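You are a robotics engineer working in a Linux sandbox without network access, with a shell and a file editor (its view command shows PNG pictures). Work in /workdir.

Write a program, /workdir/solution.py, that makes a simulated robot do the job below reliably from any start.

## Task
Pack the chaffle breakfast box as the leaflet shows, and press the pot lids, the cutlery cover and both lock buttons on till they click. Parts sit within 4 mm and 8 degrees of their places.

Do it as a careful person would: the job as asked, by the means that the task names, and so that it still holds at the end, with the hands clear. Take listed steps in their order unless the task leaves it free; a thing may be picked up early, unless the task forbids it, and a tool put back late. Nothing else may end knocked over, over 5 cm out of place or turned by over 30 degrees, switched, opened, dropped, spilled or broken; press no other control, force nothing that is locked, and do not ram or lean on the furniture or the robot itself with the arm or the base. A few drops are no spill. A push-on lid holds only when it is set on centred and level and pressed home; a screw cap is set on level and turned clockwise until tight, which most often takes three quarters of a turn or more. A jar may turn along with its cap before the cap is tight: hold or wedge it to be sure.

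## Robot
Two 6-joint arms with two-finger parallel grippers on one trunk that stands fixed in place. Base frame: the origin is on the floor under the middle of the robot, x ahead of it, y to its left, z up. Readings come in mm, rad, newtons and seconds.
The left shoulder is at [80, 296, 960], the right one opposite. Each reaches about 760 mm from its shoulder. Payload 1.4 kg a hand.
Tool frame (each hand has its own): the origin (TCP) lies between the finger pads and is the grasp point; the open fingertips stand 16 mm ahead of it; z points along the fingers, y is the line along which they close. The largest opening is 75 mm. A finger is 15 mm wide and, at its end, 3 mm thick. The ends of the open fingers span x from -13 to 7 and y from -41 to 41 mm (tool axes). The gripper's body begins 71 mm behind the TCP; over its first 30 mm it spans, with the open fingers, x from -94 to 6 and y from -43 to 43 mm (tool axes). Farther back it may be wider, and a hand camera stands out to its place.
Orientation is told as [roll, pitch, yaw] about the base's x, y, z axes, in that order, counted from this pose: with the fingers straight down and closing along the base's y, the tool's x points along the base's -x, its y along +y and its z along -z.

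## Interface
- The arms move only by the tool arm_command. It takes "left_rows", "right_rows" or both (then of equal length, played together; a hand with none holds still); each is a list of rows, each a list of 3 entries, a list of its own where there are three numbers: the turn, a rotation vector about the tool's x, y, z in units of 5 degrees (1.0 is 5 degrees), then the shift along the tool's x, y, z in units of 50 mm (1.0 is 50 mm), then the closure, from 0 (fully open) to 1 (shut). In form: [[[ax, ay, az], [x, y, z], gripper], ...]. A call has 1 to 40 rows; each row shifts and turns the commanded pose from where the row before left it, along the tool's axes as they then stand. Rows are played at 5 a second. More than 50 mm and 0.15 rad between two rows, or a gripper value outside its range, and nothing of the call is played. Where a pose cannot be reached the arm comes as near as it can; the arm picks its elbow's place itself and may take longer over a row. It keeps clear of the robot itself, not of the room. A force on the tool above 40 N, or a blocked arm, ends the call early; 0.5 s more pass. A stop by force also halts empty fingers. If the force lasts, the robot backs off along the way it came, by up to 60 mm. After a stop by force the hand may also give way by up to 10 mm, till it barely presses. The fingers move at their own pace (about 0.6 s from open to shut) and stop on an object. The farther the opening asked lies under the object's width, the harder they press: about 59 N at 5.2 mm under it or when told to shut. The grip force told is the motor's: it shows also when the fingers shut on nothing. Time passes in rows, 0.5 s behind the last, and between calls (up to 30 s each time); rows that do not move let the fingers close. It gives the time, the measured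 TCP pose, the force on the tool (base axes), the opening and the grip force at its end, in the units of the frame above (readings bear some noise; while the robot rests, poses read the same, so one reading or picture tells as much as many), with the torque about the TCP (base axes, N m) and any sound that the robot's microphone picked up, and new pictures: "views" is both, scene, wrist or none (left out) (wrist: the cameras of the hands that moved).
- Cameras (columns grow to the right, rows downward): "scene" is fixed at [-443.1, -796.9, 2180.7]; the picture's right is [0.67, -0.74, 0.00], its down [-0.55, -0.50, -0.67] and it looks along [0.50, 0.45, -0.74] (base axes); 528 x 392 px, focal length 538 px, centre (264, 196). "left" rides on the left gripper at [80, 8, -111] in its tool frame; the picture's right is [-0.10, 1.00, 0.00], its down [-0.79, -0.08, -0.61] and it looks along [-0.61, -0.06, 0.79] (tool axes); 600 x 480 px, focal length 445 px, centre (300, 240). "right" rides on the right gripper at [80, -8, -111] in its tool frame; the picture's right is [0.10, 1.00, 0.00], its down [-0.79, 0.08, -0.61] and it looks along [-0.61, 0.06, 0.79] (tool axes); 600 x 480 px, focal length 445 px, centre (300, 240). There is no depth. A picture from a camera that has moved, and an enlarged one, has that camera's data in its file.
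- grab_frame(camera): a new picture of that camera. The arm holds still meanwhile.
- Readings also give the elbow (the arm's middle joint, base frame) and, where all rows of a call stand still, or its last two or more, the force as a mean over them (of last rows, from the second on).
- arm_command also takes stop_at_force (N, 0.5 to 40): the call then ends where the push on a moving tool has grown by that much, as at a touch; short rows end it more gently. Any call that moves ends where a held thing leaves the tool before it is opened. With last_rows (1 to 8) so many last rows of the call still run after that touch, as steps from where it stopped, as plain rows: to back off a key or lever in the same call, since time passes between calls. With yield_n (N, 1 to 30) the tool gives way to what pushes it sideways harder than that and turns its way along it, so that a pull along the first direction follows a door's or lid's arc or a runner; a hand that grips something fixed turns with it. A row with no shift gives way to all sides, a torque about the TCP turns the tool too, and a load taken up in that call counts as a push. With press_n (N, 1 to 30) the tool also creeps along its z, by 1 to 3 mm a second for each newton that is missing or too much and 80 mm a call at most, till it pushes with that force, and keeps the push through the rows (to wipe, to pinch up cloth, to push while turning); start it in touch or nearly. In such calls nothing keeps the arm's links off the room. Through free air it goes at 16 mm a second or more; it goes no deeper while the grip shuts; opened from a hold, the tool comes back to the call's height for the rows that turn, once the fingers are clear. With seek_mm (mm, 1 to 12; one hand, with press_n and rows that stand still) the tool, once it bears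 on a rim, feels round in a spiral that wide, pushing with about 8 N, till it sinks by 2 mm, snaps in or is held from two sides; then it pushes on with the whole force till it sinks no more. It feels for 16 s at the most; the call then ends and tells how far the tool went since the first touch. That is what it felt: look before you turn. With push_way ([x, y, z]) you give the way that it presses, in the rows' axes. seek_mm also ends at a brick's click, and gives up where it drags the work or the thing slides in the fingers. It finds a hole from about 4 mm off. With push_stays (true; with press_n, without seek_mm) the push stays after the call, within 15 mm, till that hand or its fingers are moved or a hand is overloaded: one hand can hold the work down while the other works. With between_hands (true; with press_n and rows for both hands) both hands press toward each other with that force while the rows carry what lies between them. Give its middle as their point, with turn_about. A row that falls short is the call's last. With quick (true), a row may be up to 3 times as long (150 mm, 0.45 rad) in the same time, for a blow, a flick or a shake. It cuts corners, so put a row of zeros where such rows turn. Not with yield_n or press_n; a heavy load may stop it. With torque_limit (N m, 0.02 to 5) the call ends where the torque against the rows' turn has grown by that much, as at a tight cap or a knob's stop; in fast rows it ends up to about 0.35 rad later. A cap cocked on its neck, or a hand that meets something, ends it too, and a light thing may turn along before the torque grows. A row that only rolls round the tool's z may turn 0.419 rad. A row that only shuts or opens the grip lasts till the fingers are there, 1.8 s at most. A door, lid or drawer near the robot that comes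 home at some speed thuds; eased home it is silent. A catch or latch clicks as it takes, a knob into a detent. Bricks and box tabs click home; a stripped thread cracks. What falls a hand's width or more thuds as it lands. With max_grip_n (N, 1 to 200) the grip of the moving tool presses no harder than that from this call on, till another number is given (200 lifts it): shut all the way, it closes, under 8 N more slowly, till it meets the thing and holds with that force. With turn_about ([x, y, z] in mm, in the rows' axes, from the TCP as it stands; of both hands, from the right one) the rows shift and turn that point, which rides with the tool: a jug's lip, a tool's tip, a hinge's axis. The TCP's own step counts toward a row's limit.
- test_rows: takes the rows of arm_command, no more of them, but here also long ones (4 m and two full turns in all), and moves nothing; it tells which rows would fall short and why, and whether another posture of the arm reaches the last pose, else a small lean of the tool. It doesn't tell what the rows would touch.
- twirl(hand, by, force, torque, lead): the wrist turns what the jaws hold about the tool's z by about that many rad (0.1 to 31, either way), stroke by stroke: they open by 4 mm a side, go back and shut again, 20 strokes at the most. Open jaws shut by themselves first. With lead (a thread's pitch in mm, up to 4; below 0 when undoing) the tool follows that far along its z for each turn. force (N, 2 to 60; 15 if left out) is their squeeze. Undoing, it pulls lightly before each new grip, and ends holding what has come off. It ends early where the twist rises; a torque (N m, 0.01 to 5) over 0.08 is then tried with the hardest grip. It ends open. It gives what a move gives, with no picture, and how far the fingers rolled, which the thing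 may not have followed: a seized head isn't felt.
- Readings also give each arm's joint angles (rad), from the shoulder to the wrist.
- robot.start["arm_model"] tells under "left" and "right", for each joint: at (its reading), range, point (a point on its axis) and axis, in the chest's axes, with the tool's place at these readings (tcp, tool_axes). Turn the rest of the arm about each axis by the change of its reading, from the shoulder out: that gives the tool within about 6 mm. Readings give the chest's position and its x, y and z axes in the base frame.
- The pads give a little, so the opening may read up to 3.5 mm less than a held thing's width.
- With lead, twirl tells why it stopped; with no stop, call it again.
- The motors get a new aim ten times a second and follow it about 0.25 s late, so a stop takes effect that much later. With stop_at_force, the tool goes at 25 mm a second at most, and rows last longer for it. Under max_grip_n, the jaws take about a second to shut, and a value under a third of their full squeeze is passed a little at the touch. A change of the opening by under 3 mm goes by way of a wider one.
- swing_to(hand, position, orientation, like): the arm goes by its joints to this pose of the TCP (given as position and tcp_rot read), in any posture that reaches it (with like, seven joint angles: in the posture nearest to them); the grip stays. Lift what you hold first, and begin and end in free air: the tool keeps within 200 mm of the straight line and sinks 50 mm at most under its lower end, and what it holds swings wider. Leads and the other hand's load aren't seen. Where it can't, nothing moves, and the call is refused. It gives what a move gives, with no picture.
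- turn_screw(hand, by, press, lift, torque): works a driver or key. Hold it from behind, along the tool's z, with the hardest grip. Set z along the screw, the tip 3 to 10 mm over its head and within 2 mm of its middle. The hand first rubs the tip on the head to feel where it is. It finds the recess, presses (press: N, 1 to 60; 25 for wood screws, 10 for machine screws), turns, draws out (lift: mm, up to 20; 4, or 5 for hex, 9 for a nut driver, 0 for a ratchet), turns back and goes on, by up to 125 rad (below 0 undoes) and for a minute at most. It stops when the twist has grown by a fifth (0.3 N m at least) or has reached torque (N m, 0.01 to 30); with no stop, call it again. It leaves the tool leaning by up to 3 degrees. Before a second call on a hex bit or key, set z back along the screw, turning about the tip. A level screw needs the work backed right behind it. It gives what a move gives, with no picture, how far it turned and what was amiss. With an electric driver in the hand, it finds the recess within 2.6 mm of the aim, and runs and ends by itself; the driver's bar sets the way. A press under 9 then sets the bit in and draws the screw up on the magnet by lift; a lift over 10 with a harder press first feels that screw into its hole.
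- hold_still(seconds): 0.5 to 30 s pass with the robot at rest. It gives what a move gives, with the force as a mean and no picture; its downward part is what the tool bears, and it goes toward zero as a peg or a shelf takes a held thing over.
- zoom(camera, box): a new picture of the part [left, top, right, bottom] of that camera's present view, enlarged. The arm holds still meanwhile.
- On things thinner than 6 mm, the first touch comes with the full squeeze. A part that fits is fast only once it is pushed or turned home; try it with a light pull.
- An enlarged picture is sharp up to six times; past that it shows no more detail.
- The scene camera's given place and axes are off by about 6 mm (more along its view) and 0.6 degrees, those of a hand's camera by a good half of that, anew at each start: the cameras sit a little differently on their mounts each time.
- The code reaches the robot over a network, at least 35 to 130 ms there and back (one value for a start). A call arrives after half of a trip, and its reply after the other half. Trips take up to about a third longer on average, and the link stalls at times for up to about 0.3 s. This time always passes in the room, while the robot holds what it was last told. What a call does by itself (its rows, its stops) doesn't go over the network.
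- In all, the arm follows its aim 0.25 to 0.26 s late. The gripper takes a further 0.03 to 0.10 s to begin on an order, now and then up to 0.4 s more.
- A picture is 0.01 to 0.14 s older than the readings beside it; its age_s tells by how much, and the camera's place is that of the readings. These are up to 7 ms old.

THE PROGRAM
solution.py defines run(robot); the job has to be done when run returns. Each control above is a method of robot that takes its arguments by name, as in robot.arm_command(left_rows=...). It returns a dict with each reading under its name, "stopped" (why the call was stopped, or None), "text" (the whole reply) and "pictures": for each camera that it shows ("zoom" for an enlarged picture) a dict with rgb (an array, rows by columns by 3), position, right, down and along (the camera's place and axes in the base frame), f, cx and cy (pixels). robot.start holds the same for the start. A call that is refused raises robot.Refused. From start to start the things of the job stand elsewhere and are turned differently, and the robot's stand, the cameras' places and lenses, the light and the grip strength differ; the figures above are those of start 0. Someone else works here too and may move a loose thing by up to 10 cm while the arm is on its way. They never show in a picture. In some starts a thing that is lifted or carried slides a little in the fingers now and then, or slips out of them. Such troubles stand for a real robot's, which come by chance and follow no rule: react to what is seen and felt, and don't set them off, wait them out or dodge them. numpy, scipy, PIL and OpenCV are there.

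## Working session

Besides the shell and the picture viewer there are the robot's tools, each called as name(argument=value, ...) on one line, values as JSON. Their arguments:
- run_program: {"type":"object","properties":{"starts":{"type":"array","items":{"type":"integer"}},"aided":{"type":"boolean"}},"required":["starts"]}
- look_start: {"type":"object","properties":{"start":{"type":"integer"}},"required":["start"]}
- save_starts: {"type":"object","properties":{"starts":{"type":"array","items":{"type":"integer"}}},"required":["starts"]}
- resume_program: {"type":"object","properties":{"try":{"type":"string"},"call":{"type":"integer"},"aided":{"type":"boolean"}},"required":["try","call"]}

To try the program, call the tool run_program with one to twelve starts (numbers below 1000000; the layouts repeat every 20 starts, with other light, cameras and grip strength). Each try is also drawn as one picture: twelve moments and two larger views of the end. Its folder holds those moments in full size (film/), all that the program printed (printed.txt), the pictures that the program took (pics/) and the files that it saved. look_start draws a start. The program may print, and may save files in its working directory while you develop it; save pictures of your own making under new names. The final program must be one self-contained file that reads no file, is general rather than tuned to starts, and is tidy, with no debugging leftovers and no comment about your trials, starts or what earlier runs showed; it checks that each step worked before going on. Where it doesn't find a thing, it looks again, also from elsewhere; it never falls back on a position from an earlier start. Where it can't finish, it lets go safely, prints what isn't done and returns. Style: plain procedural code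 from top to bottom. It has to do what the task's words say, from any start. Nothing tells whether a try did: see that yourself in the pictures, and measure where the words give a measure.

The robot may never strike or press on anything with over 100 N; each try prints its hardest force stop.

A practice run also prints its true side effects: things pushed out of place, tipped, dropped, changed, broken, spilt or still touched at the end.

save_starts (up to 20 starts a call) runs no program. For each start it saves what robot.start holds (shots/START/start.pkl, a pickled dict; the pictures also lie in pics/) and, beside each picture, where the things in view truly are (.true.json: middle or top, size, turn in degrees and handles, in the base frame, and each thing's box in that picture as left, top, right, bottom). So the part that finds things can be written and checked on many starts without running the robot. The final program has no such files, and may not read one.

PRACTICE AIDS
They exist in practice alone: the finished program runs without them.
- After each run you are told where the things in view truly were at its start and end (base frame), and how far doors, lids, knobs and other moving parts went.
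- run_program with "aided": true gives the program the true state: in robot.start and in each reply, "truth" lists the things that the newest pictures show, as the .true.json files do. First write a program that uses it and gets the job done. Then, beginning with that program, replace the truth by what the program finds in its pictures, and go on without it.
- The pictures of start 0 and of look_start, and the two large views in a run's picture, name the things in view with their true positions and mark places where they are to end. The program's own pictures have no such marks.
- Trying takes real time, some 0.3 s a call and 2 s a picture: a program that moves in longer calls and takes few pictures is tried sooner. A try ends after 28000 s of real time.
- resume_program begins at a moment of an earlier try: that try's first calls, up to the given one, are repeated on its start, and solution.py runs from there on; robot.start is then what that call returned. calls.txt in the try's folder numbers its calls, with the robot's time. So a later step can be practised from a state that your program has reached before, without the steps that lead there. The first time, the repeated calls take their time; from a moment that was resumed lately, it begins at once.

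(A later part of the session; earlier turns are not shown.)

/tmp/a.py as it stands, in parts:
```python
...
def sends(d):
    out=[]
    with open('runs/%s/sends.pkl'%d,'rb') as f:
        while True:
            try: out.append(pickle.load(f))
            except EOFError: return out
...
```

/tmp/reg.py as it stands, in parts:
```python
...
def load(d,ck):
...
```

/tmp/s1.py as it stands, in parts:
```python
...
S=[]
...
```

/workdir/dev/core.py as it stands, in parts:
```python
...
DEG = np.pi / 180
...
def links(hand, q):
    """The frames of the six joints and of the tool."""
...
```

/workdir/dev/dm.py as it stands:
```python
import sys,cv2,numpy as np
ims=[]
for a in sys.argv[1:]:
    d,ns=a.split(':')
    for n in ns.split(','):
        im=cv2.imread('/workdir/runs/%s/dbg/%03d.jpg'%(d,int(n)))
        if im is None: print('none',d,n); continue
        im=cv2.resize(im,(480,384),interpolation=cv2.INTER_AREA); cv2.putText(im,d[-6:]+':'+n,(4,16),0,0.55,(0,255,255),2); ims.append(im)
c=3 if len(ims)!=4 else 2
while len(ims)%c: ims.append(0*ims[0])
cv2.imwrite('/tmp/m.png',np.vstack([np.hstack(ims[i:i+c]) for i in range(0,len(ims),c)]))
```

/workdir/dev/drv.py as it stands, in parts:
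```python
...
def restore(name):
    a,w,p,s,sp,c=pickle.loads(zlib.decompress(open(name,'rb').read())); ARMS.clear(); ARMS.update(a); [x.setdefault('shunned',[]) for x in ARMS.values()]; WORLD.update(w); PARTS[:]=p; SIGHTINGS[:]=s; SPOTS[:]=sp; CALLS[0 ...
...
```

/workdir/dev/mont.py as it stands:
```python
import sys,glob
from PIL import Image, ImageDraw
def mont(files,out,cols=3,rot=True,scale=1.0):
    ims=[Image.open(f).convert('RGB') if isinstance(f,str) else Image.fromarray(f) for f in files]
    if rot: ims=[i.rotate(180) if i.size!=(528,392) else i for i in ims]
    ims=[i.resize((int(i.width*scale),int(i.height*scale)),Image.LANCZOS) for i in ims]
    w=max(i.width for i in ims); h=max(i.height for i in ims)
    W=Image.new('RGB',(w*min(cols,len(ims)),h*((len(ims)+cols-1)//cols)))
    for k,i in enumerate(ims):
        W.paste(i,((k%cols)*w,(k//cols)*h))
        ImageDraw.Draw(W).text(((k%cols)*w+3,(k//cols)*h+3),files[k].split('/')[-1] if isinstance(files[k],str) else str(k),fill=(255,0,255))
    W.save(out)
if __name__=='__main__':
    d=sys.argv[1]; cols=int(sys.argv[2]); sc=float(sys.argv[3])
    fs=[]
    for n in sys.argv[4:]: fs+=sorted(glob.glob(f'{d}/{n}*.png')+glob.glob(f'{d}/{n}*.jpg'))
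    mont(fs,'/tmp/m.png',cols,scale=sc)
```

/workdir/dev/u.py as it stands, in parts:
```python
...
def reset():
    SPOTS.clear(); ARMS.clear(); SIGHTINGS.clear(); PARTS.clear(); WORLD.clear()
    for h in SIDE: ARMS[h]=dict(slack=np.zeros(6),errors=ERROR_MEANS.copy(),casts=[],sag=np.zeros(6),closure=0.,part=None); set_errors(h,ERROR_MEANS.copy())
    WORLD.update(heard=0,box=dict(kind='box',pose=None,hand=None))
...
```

```bash
cd /workdir; cat src/j_handling.py
```

```text
# ---------------------------------------------------------------- handling a part

SQUEEZE = {'sausage': 25, 'chaffle': 25, 'syrup pot': 35, 'cheese pot': 35}
ENTRY = {'long divider': 58, 'short divider': 58, 'sausage': 9, 'ice pack': 58, 'chaffle': 15, 'syrup pot': 7, 'cheese pot': 7,
         'pot lid': 9, 'lid': 16, 'button': 11, 'fork': 13, 'spoon': 13, 'cover': 10}
TIP = (0, 0, FINGERTIP)
PRESSED = ('pot lid', 'button', 'cover')
PRESSING = 18.                     # so far below a touch, the stretched arm presses with a few newtons
NUDGES = np.array(sorted(itertools.product(range(-4, 5), (-1.5, 0, 1.5), range(-5, 3)), key=lambda v: norm(np.multiply(v, [1, 2, 1]))))


def hands_for(pose):
    return [hand for hand in SIDE if norm((pose[:3, 3] - shoulder(hand))[:2]) < 800]


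def hover_over(hand, tool, least, maps):
    """The lowest pose, at least so far above a tool pose, in which the hand and its load are clear of everything."""
    tools = shift(z=np.r_[np.arange(least, 135, 8), np.arange(least, 0, -8)]) @ tool
    q = solve_joints(hand, tools)
    good = np.flatnonzero(joint_room(hand, q) > 0.005)
    if not len(good):
        return links(hand, raised(hand, solve_joints(hand, tool, 0.9999), least))[6]
    return tools[good[np.minimum(headroom(hand, q[good], maps), 4).argmax()]]


def rise(hand, least=HOVER, speed=90.):
    slide(hand, hover_over(hand, tool_pose(hand), least, relief()), speed)


def lower(hand, goal, heights, point=(0, 0, 0)):
    """Goes down by way of heights above a pose until something is in the way; tells how far above the pose it ends.

    Where the tool stays behind, it is asked once more, since that may be the joints' friction alone.
    """
    for height in heights:
        for beyond in (0, 3):
            slide(hand, shift(z=height - beyond) @ goal, 40.)
            left = (apply(tool_pose(hand), [point]) - apply(goal, [point]))[0, 2]
            if left < max(height, -1) + 4.5:
                break
        if left > height + 5.5:
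            break
    return left


def press(hand, goal, point, heard):
    """Pushes a point that rides with the tool down, harder and harder, until there has been a new click; tells how high it stays."""
    arm, aside = ARMS[hand], np.zeros(3)
    for force in (6, 11, 16, 21, 26):
        spot = apply(tool_pose(hand), [point])[0]
        miss = spot - apply(goal, [point])[0]
        aside = aside - 0.5 * miss * [1, 1, 0]
        q = solve_joints(hand, shift(*aside[:2], miss[2]) @ goal)
        if joint_room(hand, q) < 0 or norm(miss[:2]) > 6 or WORLD['heard'] > heard:
            break
        torques = joint_screws(hand, links(hand, q)).T @ np.r_[0, 0, -force, np.cross(spot, [0, 0, -force])]
        aim = np.clip(read_joints(hand, q) + arm['sag'] + torques / STIFFNESS + STICTION * np.tanh(torques / 500), LOW, HIGH)
        if norm((links(hand, aim)[6] - links(hand, arm['q'])[6])[:3, 3]) > 80:
            break
        send(hand, in_rows(hand, [arm['aim'], aim], 0.15), rest=1)
    left = (apply(tool_pose(hand), [point]) - apply(goal, [point]))[0, 2]
    slide(hand, shift(z=1) @ goal)
    return left


def touch_top(part):
    """Sets the shut fingertips on top of a part; returns the hand and its tool's pose, which is none if no hand gets there."""
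    top, maps = centre_of(part) + [0, 0, KINDS[part['kind']]['size'][2] / 2], relief()
    tools = screw(RANDOM.normal(size=(2000, 6)) * [0, 0, 0, 0.3, 0.3, 0]) @ about(2, RANDOM.uniform(0, 2 * np.pi, 2000)) @ about(1, np.pi)
    tools = shift(*top) @ tools @ shift(z=-FINGERTIP)
    marks = {hand: rate(hand, shift(z=6) @ tools, 0., 0., maps, HOVER) for hand in SIDE}
    hand = max(marks, key=lambda h: marks[h].max())
    if not np.isfinite(marks[hand].max()):
        return hand, None
    tool = tools[marks[hand].argmax()]
    grip(hand, 0)
    travel(hand, solve_joints(hand, hover_over(hand, tool, 25, maps)), maps)
    settle(hand, shift(z=8) @ tool, 1., 4, point=TIP)
    lower(hand, tool, (-3,), TIP)
    return hand, tool


def press_home(part):
    """Presses on top of a part with the shut fingertips; tells whether it clicked."""
    heard = WORLD['heard']
    hand, tool = touch_top(part)
    if tool is not None:
        press(hand, tool, TIP, heard)
        rise(hand)
    return WORLD['heard'] > heard


def shove(part, way):
    """Draws a part that leaves no room for fingers along the box's floor, with the fingertips pressed on it; returns the hand."""
    hand, tool = touch_top(part)
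    if tool is not None:
        slide(hand, shift(z=-10) @ tool, 20.)
        start, aim, gone = apply(tool_pose(hand), [TIP])[0], np.zeros(3), np.zeros(3)
        for _ in range(3):
            aim += 0.9 * (way - gone)
            slide(hand, shift(*aim[:2], -10) @ tool, 20.)
            gone = apply(tool_pose(hand), [TIP])[0] - start
        slide(hand, shift(z=4) @ tool_pose(hand), 20.)
        follow(part, shift(*0.5 * way) @ part['pose'])
        rise(hand, 40)
    return hand


def attach(hand, part, grips, grasp):
    """Notes that a hand holds a part; of the turns that leave the part alike, it is taken to be upright to the hand."""
    grasps = grasp @ KINDS[part['kind']]['alike']
    part.update(hand=hand, on=None, grasp=grasps[grasps[:, 2, 2].round(3).argmin()], which=grips['which'][0], width=grips['width'][0], seen=False)
    ARMS[hand]['part'] = part


def let_go(hand, spare):
    """Opens the fingers so much wider than their part; where something is in their way, they ease off from it."""
    part = ARMS[hand]['part']
    update_held()
    grip(hand, part['width'] + spare)
    if ARMS[hand]['opening'] < min(part['width'] + spare, FULL_OPENING) - 1.2:
        grip(hand, ARMS[hand]['opening'] - 1)
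    ARMS[hand]['part'] = part['hand'] = None


def in_hand(part):
    """The grip in which a part is held, as a table of one."""
    return dict(which=np.array([part['which']]), grip=inverse(part['grasp'])[None], width=np.array([part['width']]), mark=np.zeros(1))


def feels(hand, width):
    """Whether the shut fingers have something of about this width between them."""
    return ARMS[hand]['opening'] > max(width - 8, 0.9)


def check_hold(part):
    """Gives the part up for lost unless it is felt between the fingers."""
    hand = part['hand']
    if not feels(hand, part['width']):
        let_go(hand, 15)
        part['lost'] = True
        raise Setback(f'the {part["kind"]} is not in the {hand} hand')


def last_look(hand, part, tool, maps):
    """Finds a part anew from close to a tool pose; returns what leads from the hand's computed pose to its true one.

    A fair fit is trusted only after the part has been looked for from elsewhere.
    """
    views, base = [look_ahead(hand, part, hover_over(hand, tool, HOVER, maps), maps)], part.get('on')
    loose = 1.5 if part['pose'][2, 3] > TABLE + 1.5 and not base or part['kind'] in ('chaffle', 'sausage') else 0.5
    warps, supports = observe(views, bearers(base) + [(part, resting(part, 3, 3, loose))])
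    part['doubted'] = not part.get('doubted') and not supports[-1] > (0.55 if base or part['kind'] in ('box', 'cheese pot') else 0.72)
    if part['doubted'] or supports[-1] < 0.42:
        lowest(part)['lost'] = part['lost'] = True
        raise Setback(f'the {part["kind"]} is not where it was')
    return warps[hand]


def tip_in(hand, part, pose, grips, maps):
    """Closes slanting fingers while they draw back, so that a part tips about its foot and comes to lie between them.

    The pose is the part's as the arm reckons. Returns the tool's new pose, its pose on the part and the slant that is left;
    none if there is no room.
    """
    name, start, count = part['kind'], tool_pose(hand), 2000
    moves = RANDOM.normal(size=(count, 6)) * [8, 0, 10, 0.1, 0.2, 0.1] * RANDOM.choice([0.3, 1], (count, 1))
    tools, poses, along = start @ screw(moves * [0, 0, 0, 1, 1, 1]), np.tile(np.eye(4), (count, 1, 1)), grips['grip'][0, 0, 3]
    across = tools[:, :3, 1] * np.sign(start[:3, 1] @ pose[:3, 1])
    level = unit(np.cross(across, [0, 0, 1]))
    poses[:, :3] = np.stack([level, across, np.cross(level, across), apply(pose, [[along, 0, 0]]) - along * level], -1)
    poses[:, 2, 3] += abs(across[:, 2]) * grips['width'][0] / 2
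    tools[:, :3, 3] = apply(poses, [grips['grip'][0, :3, 3]])[:, 0] + moves[:, :3] @ start[:3, :3].T
    held = shape_grips(name, np.zeros(count, int), inverse(poses) @ tools)
    tools = poses @ held['grip']
    marks = held['mark'] + np.minimum(backing(name, held['grip']), 45) / 10 - norm(unscrew(inverse(start) @ tools) / [40, 40, 40, 0.4, 0.4, 0.4])
    marks[(comfort(hand, tools) < 0.05) | (clearance(tools, held['width'], maps) < 2)] = -np.inf
    if not np.isfinite(marks.max()):
        return None
    grip(hand, ARMS[hand]['opening'], 15)
    for _ in range(2):
        with contextlib.suppress(Setback):
            slide(hand, tools[marks.argmax()], 25., closing=max((1 - ARMS[hand]['closure']) * FULL_OPENING - grips['width'][0] - 6, 0))
    return tools[marks.argmax()], held['grip'][marks.argmax()], np.zeros(6)


def grab(hand, part, grips):
    """Brings the fingers round a part, after a last look at it, and shuts them; returns the part's pose in the hand."""
    name, maps = part['kind'], relief()
    tool, opening = (v[0, 0] for v in taking(part, maps)['tools'](grips, grips['take']))
    on_part, before, width, span = inverse(part['pose']) @ tool, centre_of(part), grips['width'][0], grips['span'][0]
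    grip(hand, opening)
    warp = last_look(hand, part, tool, maps)
    nudges, maps = on_part @ shift(*NUDGES.T * (1 if KINDS[name]['size'][2] > 40 else 0.3)), relief()
    serves = (comfort(hand, inverse(warp) @ part['pose'] @ nudges) > 0) & (clearance(part['pose'] @ nudges, np.full(len(nudges), opening), maps) > 0)
    if not serves.any() or norm(centre_of(part) - before) > 25:
        raise Setback(f'the {name} has shifted')
    on_part = nudges[serves.argmax()]
    goal = inverse(warp) @ part['pose'] @ on_part
    hover = hover_over(hand, goal, HOVER, maps)
    if norm(unscrew(inverse(tool_pose(hand)) @ hover) * [1, 1, 1, 100, 100, 100]) > 10:
        travel(hand, solve_joints(hand, hover), maps)
    depth = max(apply(part['pose'], KINDS[name]['hull'])[:, 2].max() - apply(goal, fingers(opening))[:, 2].min(), 0)
    if settle(hand, shift(z=min(depth + 4, HOVER)) @ goal, 1.2, 3)[2] > 6 or lower(hand, goal, np.linspace(depth, 0, int(depth / 14) + 2)[1:]) > 5:
        ARMS[hand]['shunned'].append(goal)
        slide(hand, hover)
        check_around(part)
        raise Setback(f'the fingers met something beside the {name}')
    settle(hand, goal, 1., 3, 30.)
    turn = unscrew(inverse(grips['grip'][0]) @ grips['tool'][0])
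    if name in ('chaffle', 'ice pack') and abs(goal[2, 1]) > 0.25 and part['pose'][2, 2] > 0.98 and not part.get('on'):
        goal, on_part, turn = tip_in(hand, part, goal @ inverse(on_part), grips, relief([part])) or (goal, on_part, turn)
    grip(hand, 0, min(SQUEEZE.get(name, 200), 200 if grips['sound'][0] else 15))
    turn = turn * np.clip((span - ARMS[hand]['opening']) / max(span - width - 2, 0.1), 0, 1)
    grasp = screw(unscrew(inverse(tool_pose(hand)) @ goal) * [1, 0, 1, 0, 1, 0]) @ screw(turn) @ inverse(on_part)
    pushed = lowest(part) if lowest(part)['kind'] == 'stand' else part
    follow(pushed, upright(tool_pose(hand) @ grasp @ inverse(part['pose']), centre_of(part)) @ pushed['pose'])
    if not feels(hand, width) or ARMS[hand]['opening'] > span + (2.5 if grips['sound'][0] else 5):
        ARMS[hand]['shunned'].append(goal)
        grip(hand, opening)
        raise Setback(f'the fingers did not shut on the {name}')
    attach(hand, part, grips, grasp)
    return grasp


def upright(move, point):
    """What is left of a move if a point keeps its height and only turns about the vertical count."""
    return shift(*apply(move, [point])[0, :2], 0) @ about(2, unscrew(move)[5]) @ shift(*-point[:2], 0)


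def lift_out(hand, part, sound):
    """Lifts a part that has been grabbed. One that has to turn into the fingers is held lightly until it hangs free."""
    if not sound:
        slide(hand, hover_over(hand, tool_pose(hand), 30 if 'divider' in part['kind'] else 12, [WORLD['fixtures']]), 30.)
        grip(hand, 0, SQUEEZE.get(part['kind'], 40))
    rise(hand, HOVER if sound else 25, 60.)
    check_hold(part)
    part['seen'] = find_in_hand(part, [take(hand)])


def drag(hand, tool, load, pose):
    """Draws what the hand holds over the table, which brings a load to a pose, and lets go."""
    handle = ARMS[hand]['part']
    before = handle['pose']
    try:
        slide(hand, shift(z=1) @ tool, 45.)
        settle(hand, tool, 1.5, 2, 30.)
    finally:
        let_go(hand, 12)
        handle['pose'] = before
        follow(load, pose)
    rise(hand)


def overturn(stand, most):
    """By what angle the stand is turned farther than so many degrees from its place."""
    turn = heading(inverse(stand['place']) @ stand['pose'])
    return turn - np.clip(turn, -most * DEG, most * DEG)


def stand_move(hand, stand, part, most):
    """The best pose to which the hand can draw the stand by the divider that it holds, and the tool's pose there.

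    It brings a part within easier reach, and leaves the stand near its place and turned by so many degrees at most.
    """
    handle, middle, start = ARMS[hand]['part'], centre_of(stand)[:2], tool_pose(hand)
    ahead, turn = RANDOM.uniform([0, -1], [1, 1], (2500, 2)).T * RANDOM.choice([0.4, 1], 2500)
    ahead[:100], turn[0] = 0, 0
    across = stand['pose'][:2, 1] * np.sign(stand['pose'][:2, 1] @ (shoulder(hand)[:2] - middle))
    ways = (about(2, 0.3 * turn)[:, :2, :2] @ across) * 45 * ahead[:, None]
    moves = shift(*(middle + ways).T, 0) @ about(2, 0.6 * turn) @ shift(*-middle, 0)
    away, strayed = (moves @ part['pose'])[:, :2, 3] - shoulder(hand)[:2], unscrew(inverse(stand['place']) @ moves @ stand['pose'])
    askew = np.arccos(np.minimum(abs((unit(away) * (moves @ part['pose'])[:, :2, 0]).sum(1)), 1))
    worth = -np.maximum(norm(away), 490) / 25 - 2 * askew * np.clip((norm(away) - 500) / 80, 0, 1) - 0.2 * abs(turn)
    worth -= np.maximum(norm(strayed[:, :2]) - 38, 0) + np.maximum(abs(strayed[:, 5]) / DEG - most, 0)
    cloud, maps = with_riders(stand)['cloud'], relief([stand, *riders(stand)])
    for share in (1, 0.75, 0.5, 0.25):
        some = np.flatnonzero(np.isfinite(worth))
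        between = start @ screw(share * unscrew(inverse(start) @ moves[some] @ start))
        free = above(shift(z=3) @ between @ inverse(start) @ stand['pose'], cloud, maps[1]) > 0
        free &= (comfort(hand, between) > 0) & (comfort(hand, shift(z=HOVER * (share == 1)) @ between) > 0)
        free[free] = clearance(shift(z=2) @ between[free], np.full(free.sum(), handle['width'] + 12 * (share == 1)), maps) > 0
        worth[some[~free]] = -np.inf
    move = moves[worth.argmax()]
    return move @ stand['pose'], move @ start


def fetch(part):
    """Turns the stand with a far divider toward the arm and draws it nearer."""
    stand, maps = part['on'], relief()
    options = [(hand, handle, picks(hand, handle, maps)) for handle in riders(stand) for hand in hands_for(handle['pose'])]
    hand, handle, grips = max(options, key=lambda option: top_mark(option[2]))
    if not len(grips['mark']):
        raise Setback(f'no hand can get hold of the {part["kind"]}')
    grab(hand, handle, some_of(grips, [0]))
    handle['on'] = stand
    if ARMS[hand]['opening'] < grips['width'][0] + 3:
        grip(hand, 0)
    pose, tool = stand_move(hand, stand, part, 22 + abs(overturn(stand, 22)) / DEG)
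    drag(hand, tool, stand, pose)
    look_for(stand)


def leaning_tools(away, count):
    """Tool poses that lean the way the arm reaches, with the lowest of the shut fingertips at the origin."""
    yaw, lean, roll = RANDOM.uniform([-0.6, 0.3, -2.1], [0.6, 1.3, 2.1], (count, 3)).T
    tools = about(2, np.arctan2(away[1], away[0]) + yaw) @ about(1, -lean) @ about(2, roll) @ about(1, np.pi)
    tips = apply(tools, finger_corners(1, FINGER[:1]))
    return shift(*-tips[..., :2].mean(1).T, -tips[..., 2].min(1)) @ tools


def sweeps(part, away, count=30000):
    """Strokes through the end of a part, which swing that end toward the arm."""
    tools, points = leaning_tools(away, count), apply(part['pose'], KINDS[part['kind']]['hull'])
    beyond, gap, height, course = RANDOM.uniform([4, 9, 3, 0.3], [20, 22, 28, 0.8], (count, 4)).T
    ahead, top = unit(tools[:, :2, 2]), points[:, 2].max() - TABLE
    sideways = ahead[:, ::-1] * [-1, 1] * RANDOM.choice([-1, 1], (count, 1))
    corners = points[((sideways - 0.3 * ahead) @ points[:, :2].T).argmin(1), :2]
    ways = np.cos(course)[:, None] * sideways - np.sin(course)[:, None] * ahead
    tools = shift(*(corners + beyond[:, None] * ahead - gap[:, None] * ways).T, TABLE + height) @ tools
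    touch, lever = (height - beyond * tools[:, 2, 2] / norm(tools[:, :2, 2])) / top, (centre_of(part)[:2] - corners) @ away
    worth = np.minimum(beyond, 14) / 3 - 5 * touch - 3 * ways @ away + np.minimum(lever, 5) / 6 - 6
    serves = (touch < 0.75) & ((tools[:, :2, 0] * sideways).sum(1) > -0.05) & (ways @ away < -0.2)
    return dict(tool=tools, way=np.c_[ways * (gap + 80)[:, None], 0 * gap], push=0 * gap, gain=0 * gap + 5 * (1 - (part['pose'][:2, 0] @ away) ** 2),
                mark=np.where(serves, worth, -np.inf))


def excess(poses):
    """By how many mm a lying part is too far for a grip; it may be farther where it lies along the arm's reach."""
    aways = [poses[..., :2, 3] - shoulder(hand)[:2] for hand in SIDE]
    return np.min([norm(away) - 510 - 130 * (unit(away) * poses[..., :2, 0]).sum(-1) ** 2 for away in aways], 0)


def pulls(part, away, count=40000):
    """Strokes that hook the fingertips over the far edge of a part and draw it toward the arm; one that stands tips over that way."""
    tools, heights, middle = leaning_tools(away, count), np.zeros(MAP_SIZE, np.float32), part['pose'] @ shift(*KINDS[part['kind']]['middle'])
    stamp(heights, solids_of([part]))
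    aside, beyond, course, length = RANDOM.uniform([-12, 8, -0.7, 40], [12, 26, 0.7, 170], (count, 4)).T
    ahead, stands = unit(tools[:, :2, 2]), middle[2, 2] > 0.9
    spots = middle[:2, 3] + aside[:, None] * ahead[:, ::-1] * [-1, 1]
    inside = (heights[cells(spots[:, None] + np.arange(50)[:, None] * ahead[:, None])] > heights.max() - 4).sum(1)
    ways = -(about(2, course)[:, :2, :2] @ ahead[..., None])[..., 0] * (60 if stands else length[:, None])
    gain = 12 * abs(unit(ways) @ middle[:2, 1]) if stands else (excess(middle) - excess(shift(*ways.T, 0) @ middle)) / 15
    worth = np.minimum(beyond, 20) / 3 - 8 * tools[:, 2, 2] - abs(aside) / 8 - 5 * course ** 2 - 8
    return dict(tool=shift(*(spots + (inside + beyond)[:, None] * ahead).T, heights.max() + 4) @ tools, way=np.c_[ways, 0 * course],
                push=np.full(count, PRESSING + 4), gain=gain, mark=np.where(inside > 0, worth, -np.inf))


def best_stroke(hand, part, away):
    """The stroke that brings a part nearest, cut short where something is in the way."""
    strokes, maps, options = together(pulls(part, away), sweeps(part, away)), relief([part]), []
    strokes['mark'] = rate(hand, strokes['tool'], 0., strokes['mark'], relief(), 25)
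    strokes, lanes = best_of(strokes), np.where(WORLD['table'], maps[1], 2 * TABLE)
    for share in np.linspace(0.1, 1, 10):
        moves = shift(*strokes['way'].T * share)
        tools, poses = moves @ strokes['tool'], shift(z=4) @ moves @ part['pose']
        free = (comfort(hand, tools) > 0) & (clearance(shift(z=-strokes['push'] / 5) @ tools, np.zeros(len(tools)), maps) > 0)
        strokes = some_of(strokes, free & ((above(poses, KINDS[part['kind']]['cloud'], lanes) > 0) | (norm(moves[:, :3, 3]) < 35)))
        options.append({**strokes, 'way': strokes['way'] * share, 'mark': strokes['mark'] + strokes['gain'] * share})
    options = together(*options)
    return best_of(some_of(options, norm(options['way']) > 30), 1)


def draw_near(part):
    """Brings a part that is too far for a grip nearer, with a stroke of the shut fingertips."""
    hand = min(SIDE, key=lambda h: norm(centre_of(part) - shoulder(h)))
    away, before, maps = unit((centre_of(part) - shoulder(hand))[:2]), centre_of(part), relief()
    stroke = best_stroke(hand, part, away)
    if not len(stroke['mark']):
        raise Setback(f'no hand can get at the {part["kind"]}')
    tool, way, push = stroke['tool'][0], stroke['way'][0], -stroke['push'][0] * np.r_[0.35 * away, 1]
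    grip(hand, 0)
    warp = last_look(hand, part, tool, maps)
    tool = inverse(warp) @ shift(*centre_of(part) - before) @ tool
    travel(hand, solve_joints(hand, hover_over(hand, tool, 25, maps)), maps)
    settle(hand, tool, 1.5, 3, point=TIP)
    part['lost'] = True
    for move in (push, way + push, way + push * [1, 1, 0] - 8 * unit(way) + [0, 0, 4]):
        slide(hand, shift(*move) @ tool, 30.)
    rise(hand, 60)
    follow(part, shift(*0.7 * way) @ part['pose'])
    look_for(part)
    part['lost'] = False


def turn_back(hand, part):
    """Turns the stand back toward its place by its last divider, and lifts that out."""
    stand, grips = part['on'], picks(hand, part, relief())
    maps, middle = relief([stand, part]), centre_of(stand)[:2]
    for share in (1, 0.8, 0.5, 0.25):
        tools = shift(*middle, 0) @ about(2, -share * overturn(stand, 24)) @ shift(*-middle, 0) @ part['pose'] @ grips['grip']
        grips = best_of({**grips, 'mark': grips['mark'] + 3 * (comfort(hand, tools) > 0.1) * (clearance(tools, grips['width'] + 12, maps) > 0)})
    grab(hand, part, some_of(grips, [0]))
    stand['pose'], tool = stand_move(hand, stand, part, 24)
    slide(hand, shift(z=1) @ tool, 45.)
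    settle(hand, tool, 1.5, 2, 30.)
    lift_out(hand, part, grips['sound'][0])


def hand_over(part, plan):
    """Passes a part to the other hand."""
    giver, name, grips = part['hand'], part['kind'], plan['taken']
    taker, maps, width, back = OTHER[giver], relief(), grips['width'][0], backing(name, grips['grip'][0])
    grip(taker, width + 18)
    travel(giver, solve_joints(giver, plan['pose'] @ inverse(part['grasp'])), maps)
    travel(taker, solve_joints(taker, plan['pose'] @ grips['grip'][0] @ shift(z=-back - 30)), maps, rest=1)
    views, before = [take(giver), take(taker)], inverse(part['grasp'])
    check_hold(part)
    find_in_hand(part, views)
    warps, _ = observe(views, [(part, gripped(part))])
    if norm(unscrew(part['grasp'] @ before) * [1, 1, 1, 30, 30, 30]) > 6:
        raise Setback(f'the {name} has slid in the fingers')
    goal = inverse(warps[taker]) @ warps[giver] @ part['pose'] @ grips['grip'][0]
    there = all(norm(settle(taker, goal @ shift(z=-way), 1.2, 4, 40.)) < 4 for way in (back, 0))
    if there:
        grip(taker, 0, SQUEEZE.get(name, 200))
    if not there or not feels(taker, width) or ARMS[taker]['opening'] > width + 5:
        grip(taker, width + 18)
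        withdraw(taker, back + 30)
        raise Setback(f'the {taker} hand did not get the {name}')
    back = backing(name, inverse(part['grasp']))
    let_go(giver, 14)
    attach(taker, part, grips, inverse(grips['grip'][0]))
    withdraw(giver, back + 30)
    travel(giver, home(giver), maps)
    check_hold(part)


def withdraw(hand, way):
    """Goes back along the fingers, so far or as far as the arm can."""
    tools = tool_pose(hand) @ shift(z=-np.arange(way, 0, -5))
    slide(hand, tools[(joint_room(hand, solve_joints(hand, tools)) > 0).argmax()], 80.)


def way_down(part, task):
    """The best way of setting a part down as it is held, in a table that is empty if there is none."""
    best = with_task(part['hand'], in_hand(part), task, more=6)
    if len(best['mark']):
        best = together(best, with_task(part['hand'], in_hand(part), task, best['leave'], more=4))
    return best_of(best, 1)


def look_at_both(hand, part, busy):
    """Pictures of a part from both hands; if it is held, also of where it will be at the given joint angles."""
    update_held()
    cloud = KINDS[part['kind']]['cloud']
    cloud = cloud[::len(cloud) // 20 + 1]
    spots = np.vstack([apply(links(hand, q)[6] @ part['grasp'], cloud) for q in busy] if part['hand'] else [apply(part['pose'], cloud)])
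    return watch(OTHER[hand], spots + [0, 0, 1], busy, around(part)) + [take(hand)]


def roll_to_wall(hand, part, tool):
    """Rolls the ice pack from a tool pose till its foot is at the box's wall, from where it falls clear of the divider's guide."""
    top = apply(part['grasp'], [[0, 0, 50]])[0]
    pivot = shift(*apply(tool, [top])[0]) @ about(2, heading(WORLD['box']['pose']))
    with contextlib.suppress(Setback):
        settle(hand, pivot @ about(0, 4 * DEG) @ inverse(pivot) @ tool, 1., 2, 25., top)


def ease_off_guide(part, seat):
    """Pinches an ice pack that has caught on the divider's guide and lets it fall anew; returns the hand that did it."""
    maps, box = relief(), WORLD['box']
    hand, grips = max(((hand, picks(hand, part, maps)) for hand in SIDE), key=lambda option: top_mark(option[1]))
    if not len(grips['mark']):
        part['lost'] = True
        raise Setback('no hand can get hold of the ice pack')
    grab(hand, part, some_of(grips, [0]))
    roll_to_wall(hand, part, shift(z=2) @ tool_pose(hand))
    let_go(hand, 4)
    part.update(pose=box['pose'] @ seat, on=box, seat=seat)
    rise(hand, 40)
    return hand


def set_down(part, task, way, base=None):
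    """Sets a held part down: into a seat on a base, or on the table."""
    hand, name = part['hand'], part['kind']
    pose, drop = task['poses'](way)[0], task['drop'](way)[0]
    seat = inverse(base['pose']) @ pose if base else pose
    entry = max(ENTRY[name] if base else 0, drop)
    maps, heard = relief(), WORLD['heard']
    tool = shift(z=drop) @ pose @ inverse(part['grasp'])
    travel(hand, solve_joints(hand, hover_over(hand, tool, max(task['lift'] - drop, 10), maps)), maps, rest=1)
    for attempt in range(6):
        before = inverse(part['grasp'])
        both = base or attempt or not part['seen']
        views = look_at_both(hand, part, [true_joints(hand), solve_joints(hand, tool)]) if both else [take(hand)]
        check_hold(part)
        part['seen'] = find_in_hand(part, views, 0.85 if attempt else 0.7)
        if not part['seen'] and base and attempt:
            part['astray'] = True
            raise Setback(f'the {name} is not to be seen in the hand')
        warps, supports = observe(views, bearers(base) + [(part, gripped(part))])
        if base and np.max(supports[:2 if base['kind'] == 'lid' else 1]) < 0.4:
            WORLD['box']['lost'] = True
            raise Setback('the box is not where it was')
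        slid = norm(unscrew(part['grasp'] @ before) * [1, 1, 1, 40, 40, 40]) > 5
        goal = inverse(warps[hand]) @ (base['pose'] if base else np.eye(4)) @ seat @ inverse(part['grasp'])
        if comfort(hand, shift(z=drop) @ goal) < 0 or slid and not np.isfinite(task['judge'](hand, in_hand(part), way)).all():
            raise Setback(f'the {name} has slid in the fingers')
        goal = shift(*RANDOM.normal(size=2) * 0.4 * max(attempt - 1, 0)) @ goal
        point = apply(part['grasp'], [KINDS[name]['middle']])[0]
        off = (apply(tool_pose(hand), [point]) - apply(goal, [point]))[0]
        if base and norm(off[:2]) > 2.5 and off[2] > entry + 8:
            settle(hand, shift(z=off[2]) @ goal, 2., 3, 50., point)
        settle(hand, shift(z=entry + 4) @ goal, 0.6 if base else 2., 9, 50., point)
        end = drop if drop > 0.5 else -3.5
        heights = [h for h in (entry - 2, entry - 7, *np.linspace(entry - 7, end, int(entry / 16) + 2)[1:-1]) if h > end + 2] + [end]
        left = lower(hand, goal, heights, point)
        if name in PRESSED and base and (left < entry - 4 or attempt):
            left = press(hand, goal, point, heard) - 1
        if left < (drop + 3 if base else 7) or WORLD['heard'] > heard and name in PRESSED:
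            break
        slide(hand, hover_over(hand, goal, max(entry + 10, left + 10, task['lift']), maps))
        if attempt and not base and part['seen']:
            stamp(WORLD['fixtures'], moved(pose, [solid(block(-25, 25, -25, 25, 0, left))]))
            raise Setback(f'something is in the way of the {name}')
    else:
        rise(hand, 10)
        raise Setback(f'the {name} does not go in')
    if name == 'ice pack' and base:
        roll_to_wall(hand, part, shift(z=drop) @ goal)
    elif drop <= 0.5 and not (name in PRESSED and base):
        slide(hand, shift(z=(tool_pose(hand) - goal)[2, 3]) @ goal)
    let_go(hand, RELEASE.get(name, 4) if base else 10)
    part.update(pose=(base['pose'] if base else np.eye(4)) @ seat, on=base, seat=seat, clicked=WORLD['heard'] > heard)
    rise(hand, 40)
```

```bash
cd /workdir; python3 dev/dm.py 033_start65:85,86,92,96; sed -n 1,200p dev/drv.py | head -170
```

```text
"""development driver: logging, checkpoints, debug pictures"""
import sys; sys.path.insert(0,'/workdir/dev')
from u import *
import resource, core, u, functools, traceback, glob, zlib, json, re
START=os.getcwd().split('start')[-1]; CALLS=[0]; DEPTH=[0]
def L(*a):
    with open('log.txt','a') as f: print('%6.1f c%d p%d'%(WORLD.get('t') or 0,CALLS[0],len(u.LOG)),' '*DEPTH[0]+' '.join(x if isinstance(x,str) else '%.2f'%x if isinstance(x,float) else str(x) for x in a),file=f)
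class Counting:
    def __init__(s,r): s.r=r; s.start=r.start; s.Refused=r.Refused
    def __getattr__(s,n):
        f=getattr(s.r,n)
        def g(**k):
            CALLS[0]+=1
            try: r=f(**k)
            except s.Refused as e: L('REFUSED',n,str(e)[:300]); raise
            tx=r.get('text','')
            extra=[l for l in tx.split('\n') if l.strip() and not re.match(r'(stops so far|t:|left_|right_|\w+ joints allow|chest|picture|truth|\s*(left|right|zoom|scene):)',l)]
            if extra and n not in('grab_frame','zoom','swing_to'): L('TEXT',' | '.join(extra)[:400], *(['q']+[str(r[h+'_joint angles']) for h in SIDE if h+'_rows' in k] if 'reach' in tx else []))
            if 'truth' in r and r['truth']: WORLD['truth']=r['truth']
            return r
        return g
def wrap(name,pre=None,post=None):
    f=getattr(core,name)
    @functools.wraps(f)
    def g(*a,**k):
        if pre: L(name,*pre(*a,**k)); DEPTH[0]+=1
        try: r=f(*a,**k)
        finally: DEPTH[0]-=bool(pre)
        if post:
            o=post(r,*a,**k)
            if o is not None: L(name+' ->',*o)
        return r
    setattr(core,name,g)
def sd(M): v=unscrew(M); return str(np.r_[v[:3],v[3:]/DEG].round(1))
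def tdesc(t): return 'lean%.0f roll%.0f'%(np.degrees(np.arccos(-t[2,2])),np.degrees(np.arcsin(abs(t[2,1]))))
def snap(views,parts,tag):
    ims=[draw(v,[(KINDS[p['kind']],p['pose'],(255,0,255) if k==len(parts)-1 else (0,255,255)) for k,p in enumerate(parts)]) for v in views]
    os.makedirs('dbg',exist_ok=True)
    for v,im in zip(views,ims): cv2.imwrite('dbg/%03d.jpg'%v.get('n',0),im[...,::-1],[cv2.IMWRITE_JPEG_QUALITY,88])
def true_rel(part):
    T=WORLD.get('truth') or []; b=[t for t in T if t['name']=='breakfast box']; box=WORLD['box']['pose']
    c=[t for t in T if NAMES.get(t['name'],t['name'])==part['kind']]
    if not b or not c: return ''
    B=shift(*b[0]['centre'][:2],740)@about(2,b[0]['yaw']*DEG); mine=apply(inverse(box),[centre_of(part)])[0]
    e=min((apply(inverse(B),[t['centre']])[0]-mine for t in c),key=norm); return 'truth-mine '+str(e.round(1))
def hooks():
    record()
    oo=core.observe
    def observe(views,things):
        core.update_held(); b=[p['pose'].copy() for p,_ in things]; r=oo(views,things)
        L('observe',*['%s s%.2f d%s'%(p['kind'],s,sd(inverse(B)@p['pose'])) for (p,_),s,B in zip(things,r[1],b)],'warp',*[sd(inverse(tool_pose(v['hand']))@r[0][v['hand']]@tool_pose(v['hand'])) for v in views[-1:]],true_rel(things[-1][0]))
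        snap(views,[p for p,_ in things],'o'); return r
    core.observe=observe
    sh=core.find_in_hand
    def still_held(part,views,*a):
        g=part['grasp'].copy(); r=sh(part,views,*a); core.update_held(); snap(views,[part],'h')
        if not r or abs(g-part['grasp']).max()>0: L('in_hand',r,'slid',sd(part['grasp']@inverse(g)))
        return r
    core.find_in_hand=still_held
    wrap('grab',lambda h,p,g:(h,p['kind'],centre_of(p).round(),'mark',float(g['mark'][0]),'which',g['which'][0],'span %.0f'%g['span'][0],'' if g['sound'][0] else 'UNSOUND',tdesc(p['pose']@g['tool'][0]),'at',g['grip'][0][:3,3].round(),'slant',str((unscrew(g['tool'][0]@inverse(g['grip'][0]))[3:]/DEG).round())),lambda r,h,p,g:('opening',ARMS[h]['opening']))
    wrap('set_down',lambda p,t,w,b=None:(p['hand'],p['kind'],t['poses'](w)[0][:3,3].round(),'drop',float(t['drop'](w)[0]),tdesc(t['poses'](w)[0]@inverse(p['grasp']))))
    wrap('hand_over',lambda p,plan:(p['hand'],p['kind'],plan['pose'][:3,3].round(),plan['taken']['grip'][0][:3,3].round(),'mark',float(plan['mark'])))
    wrap('look_for',lambda p:(p['kind'],),lambda r,p:(centre_of(p).round(),p['pose'][2,:3].round(2)))
    wrap('find_box',lambda:(),lambda r:(WORLD['box']['pose'][:3,3].round(),))
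    wrap('recover',lambda t:SETBACKS.__setitem__(0,SETBACKS[0]+1) or ('!!!',str(t) if isinstance(t,Setback) else ''.join(traceback.format_exception(t))[-900:],[a['opening'] for a in ARMS.values()]))
    wrap('press_home',lambda p:(p['kind'],),lambda r,p:(r,)); wrap('search',None,lambda r,n,*a:(n,float(r[0]),None if r[1] is None else (apply(r[1],[KINDS[n]['middle']])[0].round(),r[1][2,:3].round(2)))); wrap('ease_off_guide',lambda p,s:()); wrap('shove',lambda p,w:(w.round(1),))
    wrap('let_go',None,lambda r,h,s:(ARMS[h]['opening'],) if s==3 else None)
    ol=core.look_from
    def look_from(*a):
        if WORLD['t']>LIMIT[0]: raise TimeUp()
        return ol(*a)
    core.look_from=look_from
    wrap('lower',None,lambda r,h,g,hs,*a:(np.round(hs,1),'left',float(r),'F',ARMS[h]['force'].round(),'xy',(tool_pose(h)-g)[:2,3].round(1)))
    wrap('settle',None,lambda r,h,g,tol=0.7,*a,**k:(r.round(1),) if norm(r)>tol*1.4 else None)
    wrap('drag',lambda h,t,l,p:(l['kind'],sd(inverse(l['pose'])@p),tdesc(t)),lambda r,h,t,l,p:(centre_of(l).round(),)); wrap('press',lambda h,g,p,n:(h,),lambda r,h,g,p,n:(WORLD['heard']-n,(apply(tool_pose(h),[p])-apply(g,[p]))[0].round(1)))
    wrap('find_again',None,lambda r,p,v,*a:(p['kind'],r,centre_of(p).round(),float(heading(p['pose'])/DEG)))
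    os_=core.send
    def send(hand,*a,**k):
        q0=ARMS[hand]['q'].copy(); a0=ARMS[hand]['aim'].copy(); r=os_(hand,*a,**k)
        with open('sends.pkl','ab') as f: pickle.dump((hand,q0,a0,ARMS[hand]['aim'],ARMS[hand]['q'],ARMS[hand]['force'],sys._getframe(1).f_code.co_name,sys._getframe(2).f_code.co_name,ARMS[hand]['part'] and ARMS[hand]['part']['kind']),f)
        return r
    core.send=send
    wrap('tip_in',lambda h,p,P,g,m:(),lambda r,h,p,P,g,m:(None,) if r is None else (tdesc(r[0]),r[1][:3,3].round(),'opening',ARMS[h]['opening'],(tool_pose(h)-r[0])[:3,3].round(1)))
    wrap('refit_riders',None,lambda r,p,v:[(x['lost'],round(float(unscrew(inverse(p['pose'])@x['pose'])[3]/DEG))) for x in riders(p) if not x.get('done')])
    wrap('draw_near',lambda p:(p['kind'],centre_of(p).round(),p['pose'][2,:3].round(1),round(float(heading(p['pose'])/DEG))),lambda r,p:(centre_of(p).round(),p['pose'][2,:3].round(1),round(float(heading(p['pose'])/DEG))))
    wrap('slide',None,lambda r,h,g,*a,**k:(tdesc(g),'yaw %.0f'%np.degrees(np.arctan2(g[1,2],g[0,2])),apply(g,[[0,0,16]])[0].round(),(tool_pose(h)-g)[:3,3].round(1),ARMS[h]['force'].round()) if sys._getframe(2).f_code.co_name in('draw_near','tip_in') else None)
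    wrap('way_down',None,lambda r,*a:(float(top_mark(r)),))
    wrap('box_goal',None,lambda r:(WORLD['box']['pose'][:2,3].round(),r[0][:2,3].round(),[p['kind'] for p in r[1]]))
    wrap('seat_error',None,lambda r,p,s:(p['kind'],r[0].round(1),float(r[1])))
def checkpoint(step):
    WORLD['step']=step; core.read(WORLD['robot'].hold_still(seconds=0.5))
    b=zlib.compress(pickle.dumps((ARMS,{k:v for k,v in WORLD.items() if k!='robot'},PARTS,SIGHTINGS,SPOTS,CALLS[0])),1)
    open('/workdir/ck/%s_%.1f.ck'%(START,WORLD['t']),'wb').write(b); L('=== CHECKPOINT step',step,'call',CALLS[0],'cpu %.0f'%time.process_time(),'rss',resource.getrusage(0).ru_maxrss//1024,time.strftime('%H:%M'))
def restore(name):
    a,w,p,s,sp,c=pickle.loads(zlib.decompress(open(name,'rb').read())); ARMS.clear(); ARMS.update(a); [x.setdefault('shunned',[]) for x in ARMS.values()]; WORLD.update(w); PARTS[:]=p; SIGHTINGS[:]=s; SPOTS[:]=sp; CALLS[0]=c
def setup(robot):
    hooks(); robot=Counting(robot); t=robot.start['t']
    if t>1:
        restore(min(glob.glob('/workdir/ck/%s_*.ck'%START),key=lambda f:abs(float(f.split('_')[-1][:-3])-t))); WORLD['robot']=robot; t0=WORLD['t']; core.read(robot.start)
        if abs(t0-t)>1:
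            for h,a in ARMS.items(): a['closure']=1-a['opening']/FULL_OPENING; core.resync(h)
    return robot
class TimeUp(Exception): pass
def prepare(robot):
    robot=setup(robot); core.print=lambda *a:None
    if robot.start['t']<1:
        core.begin(robot); WORLD['tag']='cal'; core.make_ready(); WORLD['tag']='work'; checkpoint(0)
        d='/workdir/states/start%d'%(int(START)%20); os.makedirs(d,exist_ok=True); save_state(d+'/state.pkl')
def main(robot,steps=range(20),limit=1900):
    k=-1; failed=[]; LIMIT[0]=limit
    try:
        prepare(robot)
        for k in [k for k in steps if k>=WORLD['step']]:
            L('##### STEP',k,STEPS[k][0])
            try: core.persist(core.do_step,*STEPS[k],tries=TRIES[0])
            except TROUBLES as e:
                L('GIVING UP STEP',k,str(e)); failed.append((k,str(e))); core.make_safe()
                if k in(0,10,11,14): break
                bad=[p for p in PARTS if p['kind']==STEPS[k][0] and not p.get('done')]
                bad=max(bad,key=lambda p:(p['pose'] is None,bool(p.get('lost')),p['pose'] is not None and norm(centre_of(p)-shoulder('left')))); bad.update(done=True,lost=False)
                if bad['pose'] is None: PARTS[:]=[p for p in PARTS if p is not bad]
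            checkpoint(k+1)
        core.make_safe(); print('ended, setbacks',SETBACKS[0],'failed',failed)
    except TimeUp: L('TIME UP',k); print('time up at',k,failed)
    except Exception: L(traceback.format_exc()[-1500:]); print('FAILED',k)
TRIES=[6]; SETBACKS=[0]; LIMIT=[1e9]

def far(robot,kinds=('chaffle','ice pack'),least=660,seed=None):
    """pick the farthest parts and park them"""
    try:
        if robot: prepare(robot)
        if seed is not None: core.RANDOM.bit_generator.state=np.random.default_rng(seed).bit_generator.state
        LIMIT[0]=WORLD['t']+400; res=[]
        for p in list(PARTS):
            d=min(norm((centre_of(p)-shoulder(h))[:2]) for h in SIDE)
            if p['kind'] in kinds and d>least and not p.get('done'):
                L('##### FAR',p['kind'],d); n=SETBACKS[0]
                try: core.persist(core.deliver,p,lambda maps:core.parking(p,maps,list(SIDE)),tries=3); res.append((p['kind'],round(d),'ok',SETBACKS[0]-n))
                except TROUBLES as e: L('GIVING UP',str(e)); res.append((p['kind'],round(d),str(e))); core.make_safe(); p['lost']=False
        print(res)
    except TimeUp: print('time up')
    except Exception: L(traceback.format_exc()[-1500:]); print('FAILED')

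def strokes(robot):
    """try strokes on the flat chaffle and the ice pack"""
    try:
        prepare(robot); LIMIT[0]=WORLD['t']+400
        flat=[p for p in PARTS if p['kind']=='chaffle' and p['pose'][2,2]<0.5]; st=[p for p in PARTS if p['kind']=='chaffle' and p['pose'][2,2]>0.5]
        st.sort(key=lambda p:-min(norm((centre_of(p)-shoulder(h))[:2]) for h in SIDE))
        for p in flat[:1]+st[:1]+[p for p in PARTS if p['kind']=='ice pack']:
            for c in (0,2):
                core.CROSSWISE[0]=c; L('##### FAR stroke',c)
                try: core.draw_near(p)
                except TROUBLES as e: L('!!!',str(e)); core.recover(e)
    except TimeUp: print('time up')
    except Exception: L(traceback.format_exc()[-1500:]); print('FAILED')
def far2(robot,steps=(0,1,2)):
    try:
        prepare(robot)
        for k in [k for k in steps if k>=WORLD['step']]:
            L('##### STEP',k,STEPS[k][0]); core.persist(core.do_step,*STEPS[k],tries=5); checkpoint(k+1)
    except Exception: L(traceback.format_exc()[-1500:]); print('FAILED'); return
    far(None)
```

View /tmp/m.png

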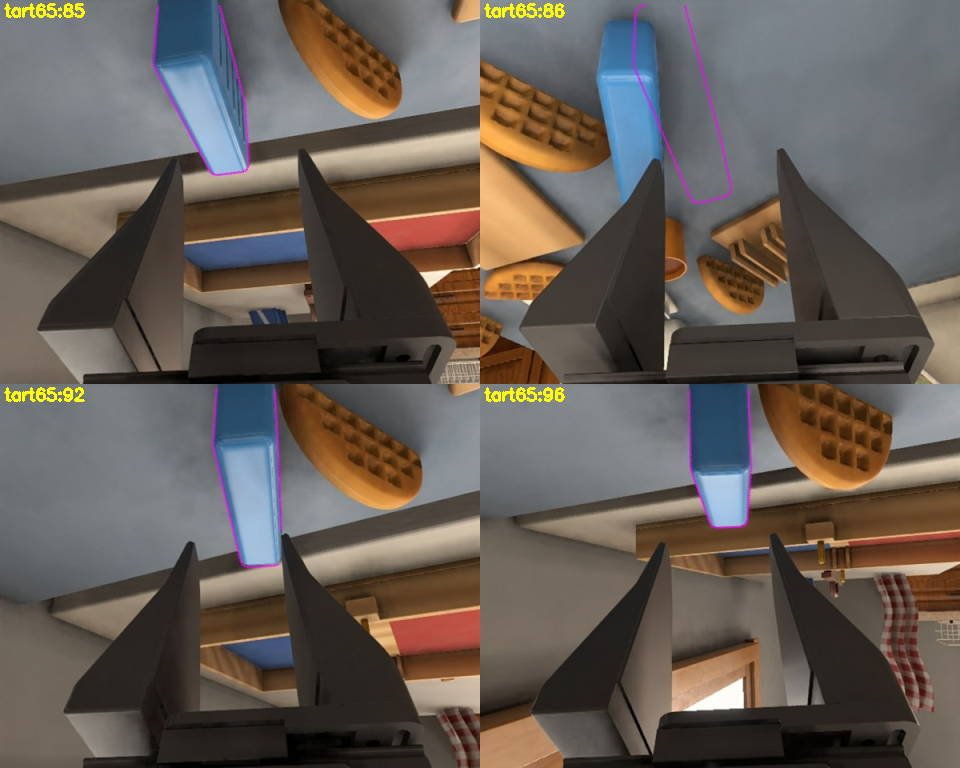

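```bash
cd /workdir; cat /tmp/s1.py; cat > /tmp/s2.py <<'E'
import sys,pickle; sys.path.insert(0,'/workdir/dev')
from u import *
import glob, drv
run=sys.argv[1]; st=run.split('start')[1]
f=open('/workdir/runs/%s/sends.pkl'%run,'rb'); S=[]
while True:
    try: S.append(pickle.load(f))
    except EOFError: break
reset(); drv.restore(sorted(glob.glob('/workdir/ck/%s_*.ck'%st))[0])
a,b=int(sys.argv[2]),int(sys.argv[3])
np.set_printoptions(linewidth=200,suppress=True)
print(len(S))
for i,s in list(enumerate(S))[a:b]:
    h,q0,a0,a1,q1,F,f1,f2,part=s
    print(i,h[0],f1,f2,part,'d0',((a0-q0)/DEG).round(1),'d1',((a1-q1)/DEG).round(1),'q',q1.round(2),links(h,q1)[6][:3,3].round(),F.round())
E
grep -n "" runs/033_start65/calls.txt | sed -n 385,412p | cut -c1-200
```

```text
import sys,pickle,numpy as np
np.set_printoptions(precision=3,suppress=True,linewidth=200)
S=[]
with open('/workdir/runs/%s/sends.pkl'%sys.argv[1],'rb') as f:
    try:
        while 1: S.append(pickle.load(f))
    except EOFError: pass
for s in S[int(sys.argv[2]):int(sys.argv[3]) if len(sys.argv)>3 else None]: print(s[0],'aim',s[3],'q',s[4],s[5].round(),*s[6:])
385:385 581.0 s arm_command
386:386 581.0 s grab_frame
387:387 581.2 s grab_frame
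388:388 583.5 s hold_still
389:389 585.4 s arm_command
390:390 593.9 s arm_command
391:391 593.9 s grab_frame
392:392 595.7 s arm_command
393:393 596.8 s arm_command
394:394 598.3 s arm_command
395:395 599.1 s swing_to
396:396 600.3 s arm_command
397:397 603.5 s arm_command
398:398 612.2 s arm_command
399:399 613.6 s arm_command
400:400 613.6 s grab_frame
401:401 618.0 s arm_command
402:402 618.1 s grab_frame
403:403 621.4 s arm_command
404:404 621.4 s grab_frame
405:405 625.0 s arm_command
406:406 625.0 s grab_frame
407:407 626.7 s arm_command
408:408 626.8 s grab_frame
409:409 628.6 s arm_command
410:410 628.6 s grab_frame
411:411 631.6 s arm_command
412:412 634.1 s arm_command
```

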